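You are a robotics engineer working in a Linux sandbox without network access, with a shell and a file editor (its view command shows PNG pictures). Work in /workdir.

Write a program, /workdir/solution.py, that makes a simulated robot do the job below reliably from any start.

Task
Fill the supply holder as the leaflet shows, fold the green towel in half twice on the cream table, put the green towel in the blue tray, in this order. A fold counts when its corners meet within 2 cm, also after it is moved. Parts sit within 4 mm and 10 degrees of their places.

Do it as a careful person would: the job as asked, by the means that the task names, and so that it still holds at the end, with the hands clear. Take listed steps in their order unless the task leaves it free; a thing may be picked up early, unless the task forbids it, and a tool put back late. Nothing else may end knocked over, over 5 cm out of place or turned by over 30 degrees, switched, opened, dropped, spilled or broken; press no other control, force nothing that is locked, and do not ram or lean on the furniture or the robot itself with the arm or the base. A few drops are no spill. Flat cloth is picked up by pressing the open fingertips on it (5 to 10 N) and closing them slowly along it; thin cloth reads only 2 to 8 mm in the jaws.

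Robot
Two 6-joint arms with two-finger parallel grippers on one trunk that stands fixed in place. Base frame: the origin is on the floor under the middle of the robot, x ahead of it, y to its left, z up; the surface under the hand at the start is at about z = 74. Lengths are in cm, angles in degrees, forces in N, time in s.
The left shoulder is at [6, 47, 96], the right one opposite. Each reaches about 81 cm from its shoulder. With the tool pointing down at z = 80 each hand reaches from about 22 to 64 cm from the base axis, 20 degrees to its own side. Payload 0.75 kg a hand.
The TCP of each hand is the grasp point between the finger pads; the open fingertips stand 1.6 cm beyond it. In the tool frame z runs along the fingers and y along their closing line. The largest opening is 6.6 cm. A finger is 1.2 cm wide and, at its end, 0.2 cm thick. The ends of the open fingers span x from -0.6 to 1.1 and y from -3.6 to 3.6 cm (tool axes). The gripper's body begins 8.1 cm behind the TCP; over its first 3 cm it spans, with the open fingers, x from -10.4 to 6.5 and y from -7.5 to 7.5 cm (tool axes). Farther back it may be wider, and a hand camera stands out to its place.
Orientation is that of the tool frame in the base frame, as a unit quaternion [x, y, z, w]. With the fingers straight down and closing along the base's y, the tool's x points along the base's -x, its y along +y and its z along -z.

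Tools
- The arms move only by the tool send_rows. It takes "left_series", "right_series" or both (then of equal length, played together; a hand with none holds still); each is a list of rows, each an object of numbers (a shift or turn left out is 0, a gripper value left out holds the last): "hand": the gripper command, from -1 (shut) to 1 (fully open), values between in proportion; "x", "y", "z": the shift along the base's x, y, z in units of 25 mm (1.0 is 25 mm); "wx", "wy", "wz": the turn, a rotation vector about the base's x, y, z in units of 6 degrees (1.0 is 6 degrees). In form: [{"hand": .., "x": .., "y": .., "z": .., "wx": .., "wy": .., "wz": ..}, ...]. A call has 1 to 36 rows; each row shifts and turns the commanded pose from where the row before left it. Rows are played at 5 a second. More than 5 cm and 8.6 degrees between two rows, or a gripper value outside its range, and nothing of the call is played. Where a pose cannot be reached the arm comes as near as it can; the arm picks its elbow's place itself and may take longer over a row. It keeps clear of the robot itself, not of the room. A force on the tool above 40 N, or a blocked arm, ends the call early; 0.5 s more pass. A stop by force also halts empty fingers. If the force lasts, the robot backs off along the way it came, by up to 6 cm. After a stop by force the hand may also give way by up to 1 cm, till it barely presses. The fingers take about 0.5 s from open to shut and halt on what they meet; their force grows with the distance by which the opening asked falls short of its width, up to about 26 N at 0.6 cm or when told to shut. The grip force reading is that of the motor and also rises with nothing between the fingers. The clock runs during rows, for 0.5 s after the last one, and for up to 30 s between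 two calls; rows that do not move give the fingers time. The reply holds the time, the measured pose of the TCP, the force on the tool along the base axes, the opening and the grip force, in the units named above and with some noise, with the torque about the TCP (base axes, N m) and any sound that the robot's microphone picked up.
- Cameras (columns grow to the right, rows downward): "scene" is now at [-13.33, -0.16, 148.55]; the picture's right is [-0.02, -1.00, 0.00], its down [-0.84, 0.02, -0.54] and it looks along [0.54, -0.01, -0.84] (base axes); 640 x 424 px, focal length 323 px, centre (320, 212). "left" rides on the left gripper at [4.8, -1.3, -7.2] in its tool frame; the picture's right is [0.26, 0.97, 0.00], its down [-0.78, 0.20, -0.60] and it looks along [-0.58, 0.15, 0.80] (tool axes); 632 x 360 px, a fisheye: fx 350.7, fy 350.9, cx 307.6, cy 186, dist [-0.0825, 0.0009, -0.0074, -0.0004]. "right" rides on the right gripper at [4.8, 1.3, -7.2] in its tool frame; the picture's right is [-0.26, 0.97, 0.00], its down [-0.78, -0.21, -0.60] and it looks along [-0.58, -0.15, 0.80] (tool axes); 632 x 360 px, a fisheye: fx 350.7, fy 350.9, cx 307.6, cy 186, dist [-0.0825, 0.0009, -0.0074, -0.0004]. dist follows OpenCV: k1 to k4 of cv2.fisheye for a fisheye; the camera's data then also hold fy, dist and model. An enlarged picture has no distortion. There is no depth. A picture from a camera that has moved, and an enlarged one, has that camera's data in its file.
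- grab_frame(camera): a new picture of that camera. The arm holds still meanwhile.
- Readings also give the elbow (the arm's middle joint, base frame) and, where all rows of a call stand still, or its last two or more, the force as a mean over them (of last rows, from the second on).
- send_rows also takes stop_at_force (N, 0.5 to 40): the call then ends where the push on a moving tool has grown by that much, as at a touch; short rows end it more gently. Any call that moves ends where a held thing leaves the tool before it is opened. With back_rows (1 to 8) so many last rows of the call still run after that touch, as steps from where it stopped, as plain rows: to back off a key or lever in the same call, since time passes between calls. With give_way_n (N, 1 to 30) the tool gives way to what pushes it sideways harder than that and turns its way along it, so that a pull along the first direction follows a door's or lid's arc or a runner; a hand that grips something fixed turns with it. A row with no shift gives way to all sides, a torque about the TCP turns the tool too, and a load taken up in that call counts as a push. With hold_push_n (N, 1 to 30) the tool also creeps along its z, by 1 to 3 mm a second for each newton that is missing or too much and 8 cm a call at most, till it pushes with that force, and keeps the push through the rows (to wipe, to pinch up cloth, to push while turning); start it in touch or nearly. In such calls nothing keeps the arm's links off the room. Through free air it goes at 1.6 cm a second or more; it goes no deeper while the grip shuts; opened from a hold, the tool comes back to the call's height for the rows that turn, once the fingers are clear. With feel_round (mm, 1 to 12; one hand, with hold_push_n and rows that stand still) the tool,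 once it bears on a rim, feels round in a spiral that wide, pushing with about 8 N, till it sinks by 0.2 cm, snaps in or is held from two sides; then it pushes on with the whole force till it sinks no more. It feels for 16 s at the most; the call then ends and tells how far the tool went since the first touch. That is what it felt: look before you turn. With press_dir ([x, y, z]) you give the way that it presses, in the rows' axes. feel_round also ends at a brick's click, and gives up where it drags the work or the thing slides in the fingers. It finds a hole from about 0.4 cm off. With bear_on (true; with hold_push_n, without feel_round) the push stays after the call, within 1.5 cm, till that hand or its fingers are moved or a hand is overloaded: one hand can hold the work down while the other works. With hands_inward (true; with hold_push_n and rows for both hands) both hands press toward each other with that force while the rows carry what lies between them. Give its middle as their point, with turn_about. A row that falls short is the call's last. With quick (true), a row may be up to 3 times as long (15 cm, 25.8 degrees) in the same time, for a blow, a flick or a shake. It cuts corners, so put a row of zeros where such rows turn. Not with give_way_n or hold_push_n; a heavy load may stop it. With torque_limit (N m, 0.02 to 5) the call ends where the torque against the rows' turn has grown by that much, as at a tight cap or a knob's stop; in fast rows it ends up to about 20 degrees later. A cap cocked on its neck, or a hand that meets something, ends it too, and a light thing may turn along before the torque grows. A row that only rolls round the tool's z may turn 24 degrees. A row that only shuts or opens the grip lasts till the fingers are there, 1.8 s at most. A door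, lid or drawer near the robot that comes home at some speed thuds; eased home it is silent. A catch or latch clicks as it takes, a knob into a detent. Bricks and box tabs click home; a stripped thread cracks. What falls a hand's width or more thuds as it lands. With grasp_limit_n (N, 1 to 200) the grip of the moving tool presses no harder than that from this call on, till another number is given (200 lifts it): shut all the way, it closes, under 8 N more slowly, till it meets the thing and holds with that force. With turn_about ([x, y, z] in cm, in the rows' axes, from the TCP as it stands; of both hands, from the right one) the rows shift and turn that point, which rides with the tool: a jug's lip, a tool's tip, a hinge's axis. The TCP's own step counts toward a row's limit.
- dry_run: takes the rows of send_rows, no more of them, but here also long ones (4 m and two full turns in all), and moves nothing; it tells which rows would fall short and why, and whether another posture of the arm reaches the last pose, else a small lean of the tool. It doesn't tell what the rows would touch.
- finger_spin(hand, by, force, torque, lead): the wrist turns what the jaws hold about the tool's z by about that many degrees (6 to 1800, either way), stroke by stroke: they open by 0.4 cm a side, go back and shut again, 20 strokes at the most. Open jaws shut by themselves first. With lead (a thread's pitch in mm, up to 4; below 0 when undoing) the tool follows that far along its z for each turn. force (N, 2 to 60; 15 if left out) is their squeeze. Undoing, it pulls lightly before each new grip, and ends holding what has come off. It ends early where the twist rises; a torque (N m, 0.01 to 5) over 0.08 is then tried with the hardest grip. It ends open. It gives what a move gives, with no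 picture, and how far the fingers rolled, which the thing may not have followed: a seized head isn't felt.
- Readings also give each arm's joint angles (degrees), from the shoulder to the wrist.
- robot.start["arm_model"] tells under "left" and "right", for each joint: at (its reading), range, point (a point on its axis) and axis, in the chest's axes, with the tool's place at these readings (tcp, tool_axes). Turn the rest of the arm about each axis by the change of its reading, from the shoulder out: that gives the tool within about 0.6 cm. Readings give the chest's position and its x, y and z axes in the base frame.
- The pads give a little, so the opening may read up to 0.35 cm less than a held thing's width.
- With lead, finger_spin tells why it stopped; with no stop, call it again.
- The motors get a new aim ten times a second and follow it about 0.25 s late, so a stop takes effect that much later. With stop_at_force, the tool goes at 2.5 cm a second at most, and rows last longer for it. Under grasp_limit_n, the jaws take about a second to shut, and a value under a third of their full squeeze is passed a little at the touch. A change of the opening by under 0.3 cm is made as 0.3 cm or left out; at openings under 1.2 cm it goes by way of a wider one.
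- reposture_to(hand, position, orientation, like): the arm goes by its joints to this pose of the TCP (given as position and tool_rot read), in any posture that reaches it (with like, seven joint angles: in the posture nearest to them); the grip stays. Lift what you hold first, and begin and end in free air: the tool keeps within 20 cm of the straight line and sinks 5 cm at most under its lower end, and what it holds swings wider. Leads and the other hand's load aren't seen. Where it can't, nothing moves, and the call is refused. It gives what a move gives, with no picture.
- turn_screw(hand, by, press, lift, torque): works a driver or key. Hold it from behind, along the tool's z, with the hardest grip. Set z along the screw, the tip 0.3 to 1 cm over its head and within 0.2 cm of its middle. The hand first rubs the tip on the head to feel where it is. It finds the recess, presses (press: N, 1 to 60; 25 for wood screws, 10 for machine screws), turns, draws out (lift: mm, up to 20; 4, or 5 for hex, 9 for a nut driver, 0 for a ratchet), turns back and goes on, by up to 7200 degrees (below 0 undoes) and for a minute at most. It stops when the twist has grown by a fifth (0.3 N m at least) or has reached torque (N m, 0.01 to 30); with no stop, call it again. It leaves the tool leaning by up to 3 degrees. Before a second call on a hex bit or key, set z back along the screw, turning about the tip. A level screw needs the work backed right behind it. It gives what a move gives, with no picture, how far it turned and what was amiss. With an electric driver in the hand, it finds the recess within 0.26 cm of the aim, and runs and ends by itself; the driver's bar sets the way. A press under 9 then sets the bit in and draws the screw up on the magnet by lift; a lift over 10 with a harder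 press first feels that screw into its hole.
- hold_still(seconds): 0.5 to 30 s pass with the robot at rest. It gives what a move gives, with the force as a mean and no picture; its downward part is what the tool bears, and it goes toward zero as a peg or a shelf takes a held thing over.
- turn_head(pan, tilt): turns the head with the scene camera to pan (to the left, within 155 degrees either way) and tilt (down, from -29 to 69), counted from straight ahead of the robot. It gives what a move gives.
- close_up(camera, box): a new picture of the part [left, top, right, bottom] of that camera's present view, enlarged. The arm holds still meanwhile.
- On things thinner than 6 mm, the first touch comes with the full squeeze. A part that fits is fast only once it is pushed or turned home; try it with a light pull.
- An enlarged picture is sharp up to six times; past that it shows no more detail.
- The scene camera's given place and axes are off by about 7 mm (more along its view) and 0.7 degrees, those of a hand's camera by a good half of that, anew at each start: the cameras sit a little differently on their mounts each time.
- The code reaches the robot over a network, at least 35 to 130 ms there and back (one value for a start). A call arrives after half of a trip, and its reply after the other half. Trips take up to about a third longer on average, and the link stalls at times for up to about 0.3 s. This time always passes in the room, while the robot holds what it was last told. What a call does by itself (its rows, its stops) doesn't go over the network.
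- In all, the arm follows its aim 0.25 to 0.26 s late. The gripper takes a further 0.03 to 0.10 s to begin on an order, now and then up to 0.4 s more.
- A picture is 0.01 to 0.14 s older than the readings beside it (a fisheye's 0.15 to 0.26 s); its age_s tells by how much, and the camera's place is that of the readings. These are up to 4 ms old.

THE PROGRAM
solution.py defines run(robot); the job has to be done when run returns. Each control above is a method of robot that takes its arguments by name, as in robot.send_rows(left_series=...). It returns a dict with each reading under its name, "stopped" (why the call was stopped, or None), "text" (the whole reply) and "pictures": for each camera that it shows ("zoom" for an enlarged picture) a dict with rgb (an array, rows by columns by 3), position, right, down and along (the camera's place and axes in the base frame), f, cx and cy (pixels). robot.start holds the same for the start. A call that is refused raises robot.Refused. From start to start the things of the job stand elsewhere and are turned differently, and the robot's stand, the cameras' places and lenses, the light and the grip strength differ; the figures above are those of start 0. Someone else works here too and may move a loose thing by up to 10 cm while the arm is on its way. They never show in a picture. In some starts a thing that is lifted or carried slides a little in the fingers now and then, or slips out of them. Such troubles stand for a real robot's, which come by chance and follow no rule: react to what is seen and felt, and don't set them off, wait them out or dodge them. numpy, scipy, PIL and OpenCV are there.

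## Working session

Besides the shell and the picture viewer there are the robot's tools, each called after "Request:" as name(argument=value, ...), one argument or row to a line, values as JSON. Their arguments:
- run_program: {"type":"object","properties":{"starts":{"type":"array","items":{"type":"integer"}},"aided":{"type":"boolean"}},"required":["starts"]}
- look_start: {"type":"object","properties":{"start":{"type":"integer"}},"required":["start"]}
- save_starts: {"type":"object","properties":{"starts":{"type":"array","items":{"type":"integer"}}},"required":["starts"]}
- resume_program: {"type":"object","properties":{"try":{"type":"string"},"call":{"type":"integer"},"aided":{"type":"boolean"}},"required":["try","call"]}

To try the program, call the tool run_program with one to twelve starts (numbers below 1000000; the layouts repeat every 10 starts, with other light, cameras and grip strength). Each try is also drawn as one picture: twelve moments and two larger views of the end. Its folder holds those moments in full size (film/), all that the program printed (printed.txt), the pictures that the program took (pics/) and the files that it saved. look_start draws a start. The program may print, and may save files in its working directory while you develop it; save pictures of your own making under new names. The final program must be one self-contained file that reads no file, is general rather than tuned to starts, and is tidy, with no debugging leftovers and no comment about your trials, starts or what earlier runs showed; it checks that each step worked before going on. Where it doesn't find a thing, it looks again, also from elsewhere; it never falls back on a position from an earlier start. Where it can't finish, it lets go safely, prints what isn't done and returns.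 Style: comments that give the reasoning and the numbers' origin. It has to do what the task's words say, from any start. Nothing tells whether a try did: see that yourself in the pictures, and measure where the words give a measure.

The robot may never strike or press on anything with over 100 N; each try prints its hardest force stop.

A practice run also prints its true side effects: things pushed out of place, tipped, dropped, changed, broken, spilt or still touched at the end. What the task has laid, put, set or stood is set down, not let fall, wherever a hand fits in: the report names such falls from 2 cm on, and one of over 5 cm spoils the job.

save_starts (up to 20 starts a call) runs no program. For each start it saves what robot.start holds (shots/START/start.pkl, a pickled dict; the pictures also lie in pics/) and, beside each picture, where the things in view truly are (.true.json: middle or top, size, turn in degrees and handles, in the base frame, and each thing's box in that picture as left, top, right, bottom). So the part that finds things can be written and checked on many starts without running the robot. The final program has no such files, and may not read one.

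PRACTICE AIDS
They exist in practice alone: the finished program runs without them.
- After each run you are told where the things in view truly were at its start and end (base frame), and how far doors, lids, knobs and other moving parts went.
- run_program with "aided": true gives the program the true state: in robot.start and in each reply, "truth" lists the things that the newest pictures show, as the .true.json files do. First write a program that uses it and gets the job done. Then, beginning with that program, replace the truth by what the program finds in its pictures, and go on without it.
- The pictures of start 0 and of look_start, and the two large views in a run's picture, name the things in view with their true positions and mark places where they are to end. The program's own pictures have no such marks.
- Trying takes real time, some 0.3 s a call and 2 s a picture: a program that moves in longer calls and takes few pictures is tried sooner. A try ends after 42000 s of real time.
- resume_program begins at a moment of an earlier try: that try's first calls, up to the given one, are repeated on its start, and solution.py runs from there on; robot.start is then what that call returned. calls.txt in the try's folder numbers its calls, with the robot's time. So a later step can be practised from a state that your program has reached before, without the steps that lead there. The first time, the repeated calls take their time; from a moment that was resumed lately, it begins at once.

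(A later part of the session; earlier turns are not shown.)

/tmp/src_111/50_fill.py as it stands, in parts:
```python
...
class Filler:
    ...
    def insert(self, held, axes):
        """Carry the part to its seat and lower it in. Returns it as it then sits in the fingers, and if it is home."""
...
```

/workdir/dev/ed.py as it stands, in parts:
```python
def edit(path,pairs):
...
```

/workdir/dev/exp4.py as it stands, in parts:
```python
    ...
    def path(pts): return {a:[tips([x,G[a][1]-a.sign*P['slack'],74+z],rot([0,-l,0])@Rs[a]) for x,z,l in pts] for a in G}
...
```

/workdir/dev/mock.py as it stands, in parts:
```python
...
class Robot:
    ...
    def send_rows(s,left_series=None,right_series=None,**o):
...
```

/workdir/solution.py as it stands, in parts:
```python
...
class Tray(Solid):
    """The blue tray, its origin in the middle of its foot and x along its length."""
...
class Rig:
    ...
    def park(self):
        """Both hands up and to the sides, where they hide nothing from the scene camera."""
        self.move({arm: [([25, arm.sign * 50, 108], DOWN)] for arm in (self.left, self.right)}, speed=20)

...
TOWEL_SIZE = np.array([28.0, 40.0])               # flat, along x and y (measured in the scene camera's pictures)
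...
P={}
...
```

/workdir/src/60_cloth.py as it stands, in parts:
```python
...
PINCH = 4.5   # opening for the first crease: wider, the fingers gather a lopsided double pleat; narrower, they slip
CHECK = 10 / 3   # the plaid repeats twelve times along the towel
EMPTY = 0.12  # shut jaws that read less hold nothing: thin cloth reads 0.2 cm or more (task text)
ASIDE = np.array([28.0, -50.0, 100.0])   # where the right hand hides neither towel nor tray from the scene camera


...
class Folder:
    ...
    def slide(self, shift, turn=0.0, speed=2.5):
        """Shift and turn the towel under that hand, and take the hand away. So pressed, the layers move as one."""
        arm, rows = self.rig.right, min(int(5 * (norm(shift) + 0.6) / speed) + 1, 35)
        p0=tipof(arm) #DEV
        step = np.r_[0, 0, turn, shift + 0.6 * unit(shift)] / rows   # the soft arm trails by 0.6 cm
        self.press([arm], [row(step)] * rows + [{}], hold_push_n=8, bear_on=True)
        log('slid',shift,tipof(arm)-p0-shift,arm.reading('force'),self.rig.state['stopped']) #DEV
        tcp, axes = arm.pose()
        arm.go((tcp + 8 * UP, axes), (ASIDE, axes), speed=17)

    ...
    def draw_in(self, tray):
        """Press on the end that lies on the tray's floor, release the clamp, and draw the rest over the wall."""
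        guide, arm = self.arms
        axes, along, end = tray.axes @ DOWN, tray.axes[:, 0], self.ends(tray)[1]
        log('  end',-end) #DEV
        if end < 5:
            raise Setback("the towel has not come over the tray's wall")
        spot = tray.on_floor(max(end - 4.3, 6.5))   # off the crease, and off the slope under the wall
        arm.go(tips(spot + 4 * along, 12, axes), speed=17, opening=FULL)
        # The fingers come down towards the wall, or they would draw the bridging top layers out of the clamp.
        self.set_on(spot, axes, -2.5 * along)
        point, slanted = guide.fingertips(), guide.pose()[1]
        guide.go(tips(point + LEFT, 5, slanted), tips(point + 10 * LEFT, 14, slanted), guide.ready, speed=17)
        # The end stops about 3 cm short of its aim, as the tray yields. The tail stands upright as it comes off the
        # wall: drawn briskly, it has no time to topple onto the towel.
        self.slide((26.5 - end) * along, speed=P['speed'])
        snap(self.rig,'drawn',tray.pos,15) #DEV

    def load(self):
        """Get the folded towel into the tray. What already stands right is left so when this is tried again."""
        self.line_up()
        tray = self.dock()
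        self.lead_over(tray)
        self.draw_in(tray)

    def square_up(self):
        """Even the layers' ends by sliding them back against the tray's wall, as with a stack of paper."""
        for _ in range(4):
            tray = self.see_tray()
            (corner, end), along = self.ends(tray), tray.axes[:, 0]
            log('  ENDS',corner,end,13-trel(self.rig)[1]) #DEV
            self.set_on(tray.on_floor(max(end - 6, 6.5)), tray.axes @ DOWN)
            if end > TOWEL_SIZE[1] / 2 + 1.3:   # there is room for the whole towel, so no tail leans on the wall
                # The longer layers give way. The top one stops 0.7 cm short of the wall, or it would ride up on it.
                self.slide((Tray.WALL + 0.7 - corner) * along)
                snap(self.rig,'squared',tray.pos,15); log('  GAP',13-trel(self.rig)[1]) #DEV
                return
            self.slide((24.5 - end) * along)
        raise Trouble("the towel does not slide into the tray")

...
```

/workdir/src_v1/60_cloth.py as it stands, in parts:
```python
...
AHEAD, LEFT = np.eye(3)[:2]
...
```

```bash
cd /workdir; grep "^\[" runs/114_start747/log.txt | grep -v "sight\|new towel" | cut -c1-300 | sed -n 51,110p; grep -n "" runs/112_start702/calls.txt | sed -n 180,250p | cut -d: -f2 | tr '\n' ';'; grep "SNAP \(unclamped\|dr\)" runs/112_start702/log.txt | cut -c1-200
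```

```text
[488] SEEN folded twice [14.9  20.41] [39.1 11.7 39.1 -9.3 54.2 -7.5 54.  11.4] [38.9, 11.1, 74.2]+[[0.1, -1.0, 0.2], [0.3, -1.2, 1.0], [0.8, -1.6, -0.1]] max 1.8 top 76.9
[498]   guide [ 0.71 -0.78  0.93] [-3.0, 3.5, 12.1]
[536]   level [(array([46.79, -7.03, 74.48]), array([ 5.12, -0.53, -0.28]), [-7.0, -6.3, 15.8], [-0.37, 0.22, -0.02])]
[536]   SW level w 5.32 tilt 5.1 in 4.61 out -0.69 F 6.3 15.8 T 0.37
[543]   closing stopped in row 5 (right hand): the force on the tool passed  [2.89]
[543]   lost 1.5512369432545716 ol passed its limit at 42 N (the readings are from after the stop); the commanded pose is now the measured one
[556]   shut [(array([48.36, -4.57, 74.41]), 1.29, array([ 6.83, -1.09, -1.92]))]
[556]   SW end w 1.29 tilt 6.8 in 5.05 out 3.77 F 7.7 16.2 T -0.19
[587]   jiggled 1.05 0.97
[606]   jiggled 1.0 3.04
[621]   jiggled 1.07 2.62
[635]   jiggled 0.0 4.16
[635] SETBACK the towel is not in the fingers
[654] SEEN folded twice [14.78 19.84] [39.5 11.3 41.1 -9.5 55.  -7.8 54.3 11.6] [39.4, 10.7, 74.2]+[[0.1, -0.9, 0.2], [0.4, -1.2, 1.3], [0.8, -1.5, -0.1]] max 1.8 top 76.6
[676] SNAP pressed 17 [39.7, 11.1, 74.2]+[[0.1, -0.9, 0.2], [0.4, -1.3, 1.3], [0.8, -1.5, -0.1]] max 1.9 top 76.6 6.56 [47.87  1.51 74.81]
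[685] slid [-2.2  0.5  0. ] [ 1.17 -0.61 -0.02] [5.6, 3.2, 8.9] None
[691] SEEN folded twice [14.8  19.78] [39.1 12.  39.6 -8.9 54.2 -7.1 53.7 11.6] [39.0, 11.4, 74.2]+[[0.0, -0.9, 0.2], [0.2, -1.3, 1.3], [0.7, -1.5, -0.1]] max 1.8 top 76.7
[693] SEEN folded twice [14.8  19.78] [39.1 12.  39.6 -8.9 54.2 -7.1 53.8 11.6] [39.0, 11.4, 74.2]+[[0.0, -0.9, 0.2], [0.2, -1.3, 1.3], [0.7, -1.5, -0.1]] max 1.8 top 76.7
[703]   guide [ 0.54 -0.66  0.92] [-4.1, 3.4, 12.6]
[730]   level [(array([46.91, -6.02, 74.47]), array([ 5.13, -0.52,  0.44]), [-7.5, -8.4, 16.6], [-0.43, 0.2, -0.07])]
[730]   SW level w 5.37 tilt 5.1 in 4.84 out -0.51 F 8.3 16.6 T 0.43
[744]   shut [(array([47.9 , -3.42, 74.41]), 0.77, array([ 8.69, -1.12, -0.21]))]
[744]   SW end w 0.77 tilt 8.7 in 5.13 out 4.37 F 6.7 16.5 T -0.05
[769]   jiggled 0.59 1.02
[778]   jiggled 0.87 2.3
[789]   jiggled 0.88 2.97
[814]   jiggled 0.36 3.17
[815]   new tray 0.0
[815] SNAP freed 20 [39.8, 10.6, 74.4]+[[0.0, -0.9, 0.3], [0.2, -1.2, 0.8], [0.7, -1.5, -0.3]] max 1.7 top 79.0 0.36 [47.68 -4.33 77.17]
[815]   start 10.013594308180796 11.68362193578124 [-1.5, 2.4, 10.7]
[821]   carried [(array([ 0.18,  0.25, -0.06]), 0.36), (array([0.62, 0.71, 0.02]), 0.0)]
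[821]   guided 18.21204427336177 0.014551867488918901 [-2.8, 5.7, 9.6] 7.260751579237143
[840]   SHORT [('right', array([ 48.15, -23.74,  78.96]), array([ 48.11, -16.95,  83.57,  48.2 , -22.66,  80.5 ,  48.23, -24.29,  77.95,  48.23, -24.29,  76.05])), ('left', array([43.64, -9.4 , 76.43]), array([43.17, -4.8 , 76.32, 43.24, -8.8 , 76.32, 43.26, -9.8 , 76.32, 43.26, -9.8 , 76.32]))] Non
[848]   carried [(array([-0.12,  0.42,  0.74]), 0.49), (array([0.17, 0.2 , 0.14]), 0.0)]
[848]   guided 3.1931824376248867 0.14249420340163965 [-1.1, 6.0, 9.0] -9.739463736997607
[855] SNAP in 21 [39.9, -8.2, 74.6]+[[0.2, -0.9, 0.1], [0.4, -1.1, 0.6], [0.9, -1.4, -0.6]] max 1.8 top 78.6 0.49 [ 48.13 -23.17  75.35]
[873] SNAP dropped 22 [39.9, -8.2, 74.6]+[[0.2, -0.9, 0.1], [0.4, -1.2, 0.7], [0.9, -1.4, -0.5]] max 1.7 top 78.7 2.38 [ 48.67 -32.44  85.87]
[874]   end -10.84520210878701
[916] SNAP pressed 23 [39.9, -8.2, 74.6]+[[0.2, -0.9, 0.1], [0.4, -1.1, 0.6], [0.9, -1.4, -0.5]] max 1.7 top 78.5 6.6 [ 47.35 -19.74  75.06]
[941] slid [  0.21 -15.65  -0.  ] [0.23 0.4  0.08] [2.9, 3.3, 11.3] None
[944] SNAP drawn 24 [40.4, -17.7, 74.7]+[[0.2, -2.3, 0.2], [0.3, -2.7, 1.4], [0.9, -1.1, -0.2]] max 3.1 top 76.8 6.6 [ 28.   -50.98  98.46]
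[946]   ENDS 5.7608748481331 24.875849471183294 3.1999999999999993
[962] SNAP pressed 25 [40.4, -17.8, 74.7]+[[0.2, -2.3, 0.2], [0.4, -2.6, 1.4], [0.9, -1.0, -0.2]] max 3.0 top 76.8 6.6 [ 47.26 -32.73  75.08]
[975] slid [-0.08  4.76  0.  ] [ 0.44  0.07 -0.04] [-3.3, -4.8, 8.9] None
[980] SNAP squared 26 [41.1, -14.9, 74.6]+[[0.4, -1.0, 1.5], [0.4, -1.1, 1.6], [0.9, -0.2, -0.1]] max 2.0 top 76.9 6.6 [ 27.84 -49.28  98.64]
[980]   GAP 0.40000000000000036
[982]   patpoint [-10.26  -3.22   0.4 ] [-11.17  -5.24   2.2 ]
[982]   before pat [ 43.54 -16.88  74.4 ] [41.1, -14.9, 74.6]+[[0.4, -1.0, 1.5], [0.4, -1.1, 1.6], [0.9, -0.2, -0.1]] max 2.0 top 76.9
[990]    pat [0.26 0.3  0.68] [-4.0, -3.5, 8.3]
[995] SNAP patted 27 [41.0, -14.9, 74.6]+[[0.6, -0.8, 1.2], [0.7, -0.8, 1.3], [0.9, -0.1, -0.1]] max 1.7 top 76.8 0.0 [ 28.41 -49.75  99.35]
[999]  thing Tray [-0.8   0.54 -1.02  0.03  0.01 -0.1 ] 0.52 63
[1001]  thing Tray [-0.29 -0.02  0.67 -0.18 -0.11  0.12] 0.85 46
[1002]   new tray 0.0
[1005]   tray grip 0.27 20.7 [ 0.2  -9.84  1.8 ] [0.3, -0.6, 6.4]
[1028]   tray led 0.27 [ 0.   -9.23  1.75] [ 1.03  2.16 -0.56] [-6.7, 1.1, 9.1] None
[1028] SNAP led 30 [42.3, -37.8, 74.6]+[[0.9, 0.5, 1.1], [0.9, 0.5, 1.3], [0.1, 0.8, -0.1]] max 1.7 top 76.8 0.27 [ 55.38 -41.93  75.75]
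[1028]   true tray {'name': 'blue tray', 'centre': [55.0, -32.3, 75.7], 'size': [20.0, 26.0, 3.5], 'yaw': -91.0, 'tilt': 0, 'foot_top_z': [74.0, 77.5]}
[1033] TRAYMOVE [0.39 0.58 0.  ] -1.1356273657558902 {'name': 'blue tray', 'centre': [55.0, -32.3, 75.7], 'size': [20.0, 26.0, 3.5], 'yaw': -91.0, 'tilt': 0, 'foot_top_z': [74.0, 77.5]}
[1035] SNAP END 31 [42.3, -37.9, 74.6]+[[0.9, 0.6, 1.1], [0.9, 0.6, 1.3], [0.1, 0.9, -0.1]] max 1.7 top 76.8 2.36 [ 25.26 -50.04 106.34]
[1035] TRAY [0. 0.] [ 42.3 -37.9]
180 256.7 s close_up;181 258.1 s send_rows;182 261.6 s send_rows;183 261.8 s close_up;184 262.0 s close_up;185 262.3 s close_up;186 262.5 s close_up;187 267.3 s send_rows;188 268.4 s send_rows;189 269.4 s send_rows;190 271.3 s send_rows;191 275.2 s send_rows;192 278.0 s send_rows;193 278.2 s close_up;194 279.4 s send_rows;195 280.4 s send_rows;196 282.3 s send_rows;197 284.1 s send_rows;198 287.7 s send_rows;199 288.6 s send_rows;200 290.0 s send_rows;201 291.1 s send_rows;202 292.5 s send_rows;203 293.6 s send_rows;204 295.1 s send_rows;205 296.6 s send_rows;206 297.6 s send_rows;207 299.1 s send_rows;208 299.2 s close_up;209 299.6 s close_up;210 301.4 s send_rows;211 302.9 s send_rows;212 307.2 s send_rows;213 308.6 s send_rows;214 308.8 s close_up;215 310.6 s send_rows;216 312.7 s send_rows;217 312.9 s close_up;218 313.0 s close_up;219 317.0 s send_rows;220 318.1 s send_rows;221 319.3 s send_rows;222 320.8 s send_rows;223 322.6 s send_rows;224 324.5 s send_rows;225 324.7 s close_up;226 329.1 s send_rows;227 329.2 s close_up;228 331.7 s send_rows;229 331.8 s close_up;230 333.5 s send_rows;231 333.7 s close_up;232 335.3 s send_rows;233 335.5 s close_up;234 337.1 s send_rows;235 337.3 s close_up;236 340.5 s send_rows;237 343.4 s send_rows;238 343.8 s close_up;239 346.2 s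 send_rows;240 350.0 s send_rows;241 351.5 s send_rows;242 352.8 s send_rows;243 354.6 s send_rows;244 356.5 s send_rows;245 356.6 s close_up;246 358.1 s send_rows;247 358.2 s close_up;248 361.9 s send_rows;249 362.0 s close_up;250 362.3 s close_up;[884] SNAP dropped 25 [33.9, -7.9, 74.4]+[[0.3, 0.5, 0.2], [0.2, -0.3, 0.4], [0.3, -1.3, -0.3]] max 1.9 top 78.7 2.42 [ 41.45 -32.12  87.07]
[999] SNAP unclamped 27 [33.8, -7.9, 74.2]+[[0.1, 0.0, 0.1], [-0.4, -1.0, 0.3], [0.4, -1.4, -0.1]] max 1.5 top 79.1 6.6 [ 40.81 -19.55  74.94]
[1017] SNAP dr4 28 [34.2, -8.5, 74.1]+[[0.1, -0.2, 0.2], [-0.5, -1.1, 0.5], [0.4, -1.3, 0.0]] max 1.4 top 78.7 6.6 [ 40.87 -22.22  74.93]
[1029] SNAP dr6 29 [34.6, -9.9, 74.1]+[[0.1, -0.2, 0.3], [-0.6, -1.0, 1.4], [0.6, -0.6, 0.0]] max 1.9 top 78.5 6.6 [ 40.92 -24.31  74.94]
[1038] SNAP dr8 30 [34.4, -12.1, 74.7]+[[0.3, 0.2, 0.7], [-0.2, 0.2, 3.0], [0.6, -0.7, -0.1]] max 3.3 top 78.6 6.6 [ 40.95 -26.43  74.92]
[1048] SNAP dr10 31 [34.8, -15.5, 79.5]+[[0.3, -0.2, -0.1], [-0.4, -4.3, -4.0], [0.3, 0.3, -1.5]] max 5.9 top 79.5 6.6 [ 40.94 -28.55  74.89]
[1070] SNAP drawn 32 [34.8, -17.9, 74.7]+[[-0.5, -6.7, 1.8], [-0.6, -8.2, 0.8], [0.4, -0.9, -0.2]] max 8.3 top 77.2 6.6 [ 27.47 -51.13  97.88]
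```

```bash
cd /workdir; grep -E "  end|slid" runs/112_start702/log.txt | cut -c1-150; cat > dev/mini.py <<'EOF'
import numpy as np
SPEED=20; D=15.6
def run(robot):
    n=int(5*D/SPEED)+1
    r=robot.send_rows(right_series=[{'y':-D/n/2.5}]*n+[{}],press_dir=[0,0,-1],hold_push_n=8,bear_on=True)
    print(r['t'],r['stopped'],r['right_position'])
    robot.send_rows(right_series=[{'z':1.3}]*3)
EOF
cp dev/mini.py solution.py
```

```text
[593] slid [-0.15 10.5   0.  ] [1.03 0.09 0.08] [-4.5, -10.2, 8.5] None
[885]   end -10.8203357394961
[1064] slid [-0.1  -5.68 -0.  ] [ 0.16 -0.73 -0.04] [2.3, 4.7, 9.4] None
[1131] slid [0.06 3.48 0.  ] [-0.07 -0.14  0.05] [-2.5, -5.0, 8.6] None
```

Request:
resume_program(
  try="112_start702",
  call=227,
  aided=true,
)

```text
start 702: the program ran to its end; ended at 332 s after 2 calls; force stops 0; side effects: towel tray was pushed out of place; picture: runs/115_start702/film.png
truly, at the start (base frame, cm): green wire spool middle [55.9, 51.4, 75.5], turned 69.0 degrees; red wire spool middle [49.5, 28.3, 75.5], turned -66.0 degrees; black wire spool middle [38.4, 42.5, 75.5], turned -151.0 degrees; glue bottle middle [38.4, 33.8, 77.9], turned 65.0 degrees; blue fuse jar middle [33.7, 53.8, 76.1], turned 80.0 degrees; yellow grease pot middle [43.2, 53.1, 75.6], turned -28.0 degrees; green towel middle [51.9, 0.5, 74.1], its own corners [[34.6, 18.9, 74.1], [40.8, -20.8, 74.1], [68.3, -17.5, 74.1], [62.1, 22.1, 74.1]], 100% lying open; cream table top [65.0, 1.5, 74.0], turned -90.0 degrees; towel tray top [50.0, -33.0, 74.4], turned -90.0 degrees; blue tray middle [50.0, -33.0, 75.7], turned -90.0 degrees
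truly, at the end (base frame, cm): green wire spool middle [55.9, 51.4, 75.5], turned 69.0 degrees; red wire spool middle [49.5, 28.3, 75.5], turned -66.0 degrees; black wire spool middle [38.4, 42.5, 75.5], turned -151.0 degrees; glue bottle middle [38.4, 33.8, 77.9], turned 65.0 degrees; blue fuse jar middle [33.7, 53.8, 76.1], turned 80.0 degrees; yellow grease pot middle [43.2, 53.1, 75.6], turned -28.0 degrees; green towel middle [40.7, -28.0, 74.8], its own corners [[34.9, -17.2, 74.6], [35.3, -17.6, 74.9], [34.4, -18.8, 75.5], [35.2, -18.3, 74.5]], 27% lying open; cream table top [65.0, 1.5, 74.0], turned -90.0 degrees; towel tray top [40.1, -28.0, 74.4], turned 179.0 degrees; blue tray middle [40.1, -28.0, 75.7], turned 179.0 degrees
330.9 None [40.97, -34.31, 76.39]
```

```bash
cd /workdir; sed -i 's/^SPEED=20/SPEED=3/' solution.py; ls runs/115_start702/film
```

```text
00_0s.png
01_18s.png
02_41s.png
03_65s.png
04_90s.png
05_107s.png
06_135s.png
07_161s.png
08_191s.png
09_226s.png
10_288s.png
11_332s.png
```

Request:
resume_program(
  try="112_start702",
  call=227,
  aided=true,
)

```text
start 702: the program ran to its end; ended at 337 s after 2 calls; force stops 0; side effects: towel tray was pushed out of place; picture: runs/116_start702/film.png
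truly, at the start (base frame, cm): green wire spool middle [55.9, 51.4, 75.5], turned 69.0 degrees; red wire spool middle [49.5, 28.3, 75.5], turned -66.0 degrees; black wire spool middle [38.4, 42.5, 75.5], turned -151.0 degrees; glue bottle middle [38.4, 33.8, 77.9], turned 65.0 degrees; blue fuse jar middle [33.7, 53.8, 76.1], turned 80.0 degrees; yellow grease pot middle [43.2, 53.1, 75.6], turned -28.0 degrees; green towel middle [51.9, 0.5, 74.1], its own corners [[34.6, 18.9, 74.1], [40.8, -20.8, 74.1], [68.3, -17.5, 74.1], [62.1, 22.1, 74.1]], 100% lying open; cream table top [65.0, 1.5, 74.0], turned -90.0 degrees; towel tray top [50.0, -33.0, 74.4], turned -90.0 degrees; blue tray middle [50.0, -33.0, 75.7], turned -90.0 degrees
truly, at the end (base frame, cm): green wire spool middle [55.9, 51.4, 75.5], turned 69.0 degrees; red wire spool middle [49.5, 28.3, 75.5], turned -66.0 degrees; black wire spool middle [38.4, 42.5, 75.5], turned -151.0 degrees; glue bottle middle [38.4, 33.8, 77.9], turned 65.0 degrees; blue fuse jar middle [33.7, 53.8, 76.1], turned 80.0 degrees; yellow grease pot middle [43.2, 53.1, 75.6], turned -28.0 degrees; green towel middle [40.7, -28.1, 74.8], its own corners [[35.1, -17.3, 74.7], [35.3, -17.7, 74.8], [34.5, -18.9, 75.6], [35.4, -18.3, 74.5]], 27% lying open; cream table top [65.0, 1.5, 74.0], turned -90.0 degrees; towel tray top [40.1, -28.0, 74.4], turned 179.0 degrees; blue tray middle [40.1, -28.0, 75.7], turned 179.0 degrees
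335.5 None [40.89, -34.23, 76.37]
```

```bash
cd /workdir; tail -56 runs/111_start662/calls.txt | head -20; python3 - <<'EOF'
import sys; sys.path.insert(0,'/workdir/dev')
import json
for n in (347,358):
    j=json.load(open(f'/workdir/runs/111_start662/pics/{n}_zoom.json')); print({k:v for k,v in j.items() if k not in('right','down','along')})
EOF
```

```text
299 424.6 s send_rows
300 426.0 s send_rows
301 430.5 s send_rows
302 432.1 s send_rows
303 434.1 s send_rows
304 436.1 s send_rows
305 436.2 s close_up
306 440.2 s send_rows
307 441.3 s send_rows
308 442.5 s send_rows
309 443.9 s send_rows
310 445.8 s send_rows
311 447.6 s send_rows
312 451.9 s send_rows
313 458.3 s send_rows
314 461.2 s send_rows
315 461.3 s close_up
316 461.5 s close_up
317 461.8 s close_up
318 464.3 s send_rows
{'position': [-12.51, 0.73, 149.6], 'f': 1865.5, 'cx': -354.7, 'cy': 23.1, 'age_s': 0.024}
{'position': [-12.49, 0.71, 149.6], 'f': 472.1, 'cx': 306.3, 'cy': 220.8, 'age_s': 0.021}
```

```bash
cd /workdir; sed -i 's/^SPEED=3; D=15.6/SPEED=2.9; D=15.9/' solution.py; head -3 solution.py
```

```text
import numpy as np
SPEED=2.9; D=15.9
def run(robot):
```

Request:
resume_program(
  try="111_start662",
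  call=312,
  aided=true,
)

```text
start 662: the program ran to its end; ended at 460 s after 2 calls; force stops 0; side effects: towel tray was pushed out of place; picture: runs/117_start662/film.png
truly, at the start (base frame, cm): green wire spool middle [55.9, 51.4, 75.5], turned 69.0 degrees; red wire spool middle [49.5, 28.3, 75.5], turned -66.0 degrees; black wire spool middle [38.4, 42.5, 75.5], turned -151.0 degrees; glue bottle middle [38.4, 33.8, 77.9], turned 66.0 degrees; blue fuse jar middle [33.7, 53.8, 76.1], turned 80.0 degrees; yellow grease pot middle [43.2, 53.1, 75.6], turned -28.0 degrees; green towel middle [51.9, 0.5, 74.1], its own corners [[34.6, 18.9, 74.1], [40.8, -20.7, 74.1], [68.3, -17.5, 74.1], [62.1, 22.1, 74.1]], 100% lying open; cream table top [65.0, 1.5, 74.0], turned -90.0 degrees; towel tray top [50.0, -33.0, 74.4], turned -90.0 degrees; blue tray middle [50.0, -33.0, 75.7], turned -90.0 degrees; leaflet middle [80.6, 33.0, 87.3], turned -103.0 degrees
truly, at the end (base frame, cm): green wire spool middle [63.2, 28.7, 76.3], turned 60.0 degrees; red wire spool middle [63.2, 43.2, 76.3], turned -68.0 degrees; black wire spool middle [63.2, 35.9, 76.3], turned -152.0 degrees; glue bottle middle [57.0, 43.3, 78.7], turned 65.0 degrees; blue fuse jar middle [57.0, 35.9, 76.9], turned 79.0 degrees; yellow grease pot middle [57.0, 28.7, 76.4], turned -28.0 degrees; green towel middle [41.4, -29.7, 74.8], its own corners [[35.4, -18.7, 74.6], [35.8, -19.2, 74.9], [34.8, -20.9, 76.0], [36.0, -20.2, 74.5]], 27% lying open; cream table top [65.0, 1.5, 74.0], turned -90.0 degrees; towel tray top [40.9, -28.9, 74.4], turned -180.0 degrees; blue tray middle [40.9, -28.9, 75.7], turned -180.0 degrees
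458.3 None [41.69, -36.12, 76.35]
```

```bash
cd /workdir; sed -i 's/^SPEED=2.9; D=15.9/SPEED=20; D=15.9/' solution.py; head -2 solution.py
```

```text
import numpy as np
SPEED=20; D=15.9
```

Request:
resume_program(
  try="111_start662",
  call=312,
  aided=true,
)

```text
start 662: the program ran to its end; ended at 455 s after 2 calls; force stops 0; side effects: towel tray was pushed out of place; picture: runs/118_start662/film.png
truly, at the start (base frame, cm): green wire spool middle [55.9, 51.4, 75.5], turned 69.0 degrees; red wire spool middle [49.5, 28.3, 75.5], turned -66.0 degrees; black wire spool middle [38.4, 42.5, 75.5], turned -151.0 degrees; glue bottle middle [38.4, 33.8, 77.9], turned 66.0 degrees; blue fuse jar middle [33.7, 53.8, 76.1], turned 80.0 degrees; yellow grease pot middle [43.2, 53.1, 75.6], turned -28.0 degrees; green towel middle [51.9, 0.5, 74.1], its own corners [[34.6, 18.9, 74.1], [40.8, -20.7, 74.1], [68.3, -17.5, 74.1], [62.1, 22.1, 74.1]], 100% lying open; cream table top [65.0, 1.5, 74.0], turned -90.0 degrees; towel tray top [50.0, -33.0, 74.4], turned -90.0 degrees; blue tray middle [50.0, -33.0, 75.7], turned -90.0 degrees; leaflet middle [80.6, 33.0, 87.3], turned -103.0 degrees
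truly, at the end (base frame, cm): green wire spool middle [63.2, 28.7, 76.3], turned 60.0 degrees; red wire spool middle [63.2, 43.2, 76.3], turned -68.0 degrees; black wire spool middle [63.2, 35.9, 76.3], turned -152.0 degrees; glue bottle middle [57.0, 43.3, 78.7], turned 65.0 degrees; blue fuse jar middle [57.0, 35.9, 76.9], turned 79.0 degrees; yellow grease pot middle [57.0, 28.7, 76.4], turned -28.0 degrees; green towel middle [41.3, -29.6, 74.8], its own corners [[35.1, -18.7, 74.5], [35.6, -19.3, 74.8], [34.6, -20.9, 75.7], [35.6, -20.3, 74.5]], 27% lying open; cream table top [65.0, 1.5, 74.0], turned -90.0 degrees; towel tray top [40.9, -28.9, 74.4], turned -180.0 degrees; blue tray middle [40.9, -28.9, 75.7], turned -180.0 degrees
453.5 None [41.72, -36.27, 76.35]
```

```bash
cd /workdir; python3 - <<'EOF'
import sys; sys.path.insert(0,'/workdir/dev')
from ed import edit
edit('/workdir/src/60_cloth.py',[
('''speed=P['speed'])''','''speed=20)'''),
('''The top one stops 0.7 cm short of the wall, or it would ride up on it.
                self.slide((Tray.WALL + 0.7 - corner) * along)''','''The top one stops 0.5 cm short of the wall, or it would ride up on it.
                self.slide((Tray.WALL + 0.5 - corner) * along)'''),
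('''        """Shift and turn the towel under that hand, and take the hand away. So pressed, the layers move as one."""''',
'''        """Shift and turn the towel under that hand, at speed cm/s, and take the hand away. So pressed, the layers
        move as one."""'''),
('''CHECK = 10 / 3   # the plaid repeats twelve times along the towel
EMPTY = 0.12  # shut jaws that read less hold nothing: thin cloth reads 0.2 cm or more (task text)
''','''EMPTY = 0.12  # shut jaws that read less hold nothing: thin cloth reads 0.2 cm or more (task text)
CHECK = TOWEL_SIZE[1] / 12   # the plaid repeats twelve times along the towel
'''),
])
EOF
./build.sh final; python3 dev/mock.py; python3 dev/lint.py; diff dev/final_111.py solution.py; cp solution.py dev/final_119.py; rm -rf /tmp/src_119; cp -r src /tmp/src_119
```

```text
All done.
mock ok, calls 177
undefined set()
unused ['run']
self? set()
1655a1656
> CHECK = TOWEL_SIZE[1] / 12   # the plaid repeats twelve times along the towel
1677a1679,1680
>         # A hard press makes the stretched arm creep and lift a finger, so a missed pinch is tried again lightly.
>         self.pinch_pushes = itertools.cycle((PRESS, 10))
1696c1699
<     def level(self, arms):
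---
>     def level(self, arms, **options):
1698c1701
<         self.press(arms, bear_on=True, give_way_n=3)
---
>         self.press(arms, bear_on=True, give_way_n=3, **options)
1757a1761,1769
>     def fetch(self, towel):
>         """Draw the flat towel towards the robot by its near corners, as far as the table allows."""
>         goals = {arm: (corner + 5 * (AHEAD - arm.sign * LEFT), DOWN) for arm, corner in zip(self.arms, towel.corners)}
>         self.rig.move({arm: [tips(point, 14, axes), tips(point, 5, axes)]
>                        for arm, (point, axes) in goals.items()}, 17, FULL)
>         self.touch_down(goals, None, hold_push_n=8)
>         way = (self.near - towel.outline[:, 0].min()) * AHEAD
>         self.press(self.arms, [row(np.r_[0, 0, 0, way / 12])] * 12 + [{}], hold_push_n=8)
> 
1774c1786,1789
<         self.rig.move({arm: [tips(point, 14, axes), tips(point, 7, axes)]
---
>         if not all(arm.reaches(*tips(point, 2, axes)) for arm, (point, axes) in goals.items()):
>             self.fetch(towel)
>             raise Setback("the towel lay out of reach")
>         self.rig.move({arm: [arm.reachable(point, 14, axes), tips(point, 7, axes)]
1779,1781c1794,1797
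<         self.touch_down(goals, PINCH)
<         self.level(self.arms)
<         self.close(self.arms, PINCH)
---
>         push = next(self.pinch_pushes)
>         self.touch_down(goals, PINCH, hold_push_n=push)
>         self.level(self.arms, hold_push_n=push)
>         self.close(self.arms, PINCH, hold_push_n=push)
1794c1810,1811
<         self.carry({arm: [tips(point, 6, axes), tips(point, 17, axes)] for arm, (point, axes) in goals.items()})
---
>         self.carry({arm: [tips(point, 6, axes), arm.reachable(point, 17, axes)]
>                     for arm, (point, axes) in goals.items()})
1891,1893c1908,1911
<     def slide(self, shift, turn=0.0):
<         """Shift and turn the towel under that hand, and take the hand away. So pressed, the layers move as one."""
<         arm, rows = self.rig.right, min(int(norm(shift) / 0.6) + 3, 35)
---
>     def slide(self, shift, turn=0.0, speed=2.5):
>         """Shift and turn the towel under that hand, at speed cm/s, and take the hand away. So pressed, the layers
>         move as one."""
>         arm, rows = self.rig.right, min(int(5 * (norm(shift) + 0.6) / speed) + 1, 35)
2007c2025
<         """How far the towel's two ends lie from the tray's left end, along its middle line."""
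---
>         """How far the top layer's corner and the closed end of the towel lie from the tray's left end."""
2009c2027
<         pack, along = Towel(self.rig.zoom(box), box), tray.axes[:, 0]
---
>         pack = Towel(self.rig.zoom(box), box)
2011c2029,2035
<         return [tray.local(pack.edge(tray.pos, way * along, 3))[0] - 0.7 * way + Tray.HALF[0] for way in (-1, 1)]
---
>         end = tray.local(pack.edge(tray.pos, tray.axes[:, 0], 3))[0] - 0.7 + Tray.HALF[0]
>         # The top layer is about 19.3 cm long. Its edge hardly shows on the other layers, so the phase of its plaid
>         # gives the rest: the first green check has its middle 0.7 cm from that edge.
>         corner, (x, y) = end - 19.3, np.meshgrid(np.arange(1.5, 1.5 + 3 * CHECK, CHECK / 20), np.arange(-6, -2, 0.5))
>         strip = tray.world(at(np.dstack([corner + x - Tray.HALF[0], y]), 1.3))
>         wave = sample(greenness(pack.view.rgb), pack.view.project(strip)) * np.exp(2j * np.pi * (x - 0.7) / CHECK)
>         return corner + np.angle(wave.sum()) / (2 * np.pi) * CHECK, end
2025c2049,2051
<         self.slide((26.5 - end) * along)   # the end stops about 3 cm short of that, as the tray yields a little
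---
>         # The end stops about 3 cm short of its aim, as the tray yields. The tail stands upright as it comes off the
>         # wall: drawn briskly, it has no time to topple onto the towel.
>         self.slide((26.5 - end) * along, speed=20)
2038c2064
<             (gap, end), along = self.ends(tray), tray.axes[:, 0]
---
>             (corner, end), along = self.ends(tray), tray.axes[:, 0]
2041,2042c2067,2068
<                 # At the corners the gap is about 0.9 cm less than measured: the longest layers give that much.
<                 self.slide((Tray.WALL - gap) * along)
---
>                 # The longer layers give way. The top one stops 0.5 cm short of the wall, or it would ride up on it.
>                 self.slide((Tray.WALL + 0.5 - corner) * along)
2100c2126
<         persist(rig, folder.first_fold)
---
>         persist(rig, folder.first_fold, tries=4)
```

```bash
cd /workdir; python3 - <<'EOF'
import sys; sys.path.insert(0,'/workdir/dev')
from ed import edit
edit('/workdir/src/60_cloth.py',[
('''way = (self.near - towel.outline[:, 0].min()) * AHEAD''','''way = min(self.near - towel.outline[:, 0].min(), -2) * AHEAD'''),
])
EOF
./build.sh final; python3 dev/mock.py; python3 dev/lint.py; cp solution.py dev/final_119.py; rm -rf /tmp/src_119; cp -r src /tmp/src_119; cat dev/corners.py
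```

```text
All done.
mock ok, calls 177
undefined set()
unused ['run']
self? set()
import numpy as np,itertools,sys,json
def show(D):
    for s,c in D.items():
        c=np.array(c); d=lambda i,j:np.linalg.norm(c[i]-c[j]); h=lambda i,j:np.linalg.norm((c[i]-c[j])[:2])
        P=[(0,3),(1,2),(0,1),(3,2),(0,2),(1,3)]
        print(s,'3D',' '.join('%d%d:%.2f'%(i,j,d(i,j)) for i,j in P),'| max %.2f'%max(d(*p) for p in P),'level max %.2f'%max(h(*p) for p in P), 'rel y',(c[:,1]-c[0,1]).round(1),'x',(c[:,0]-c[0,0]).round(1))
```

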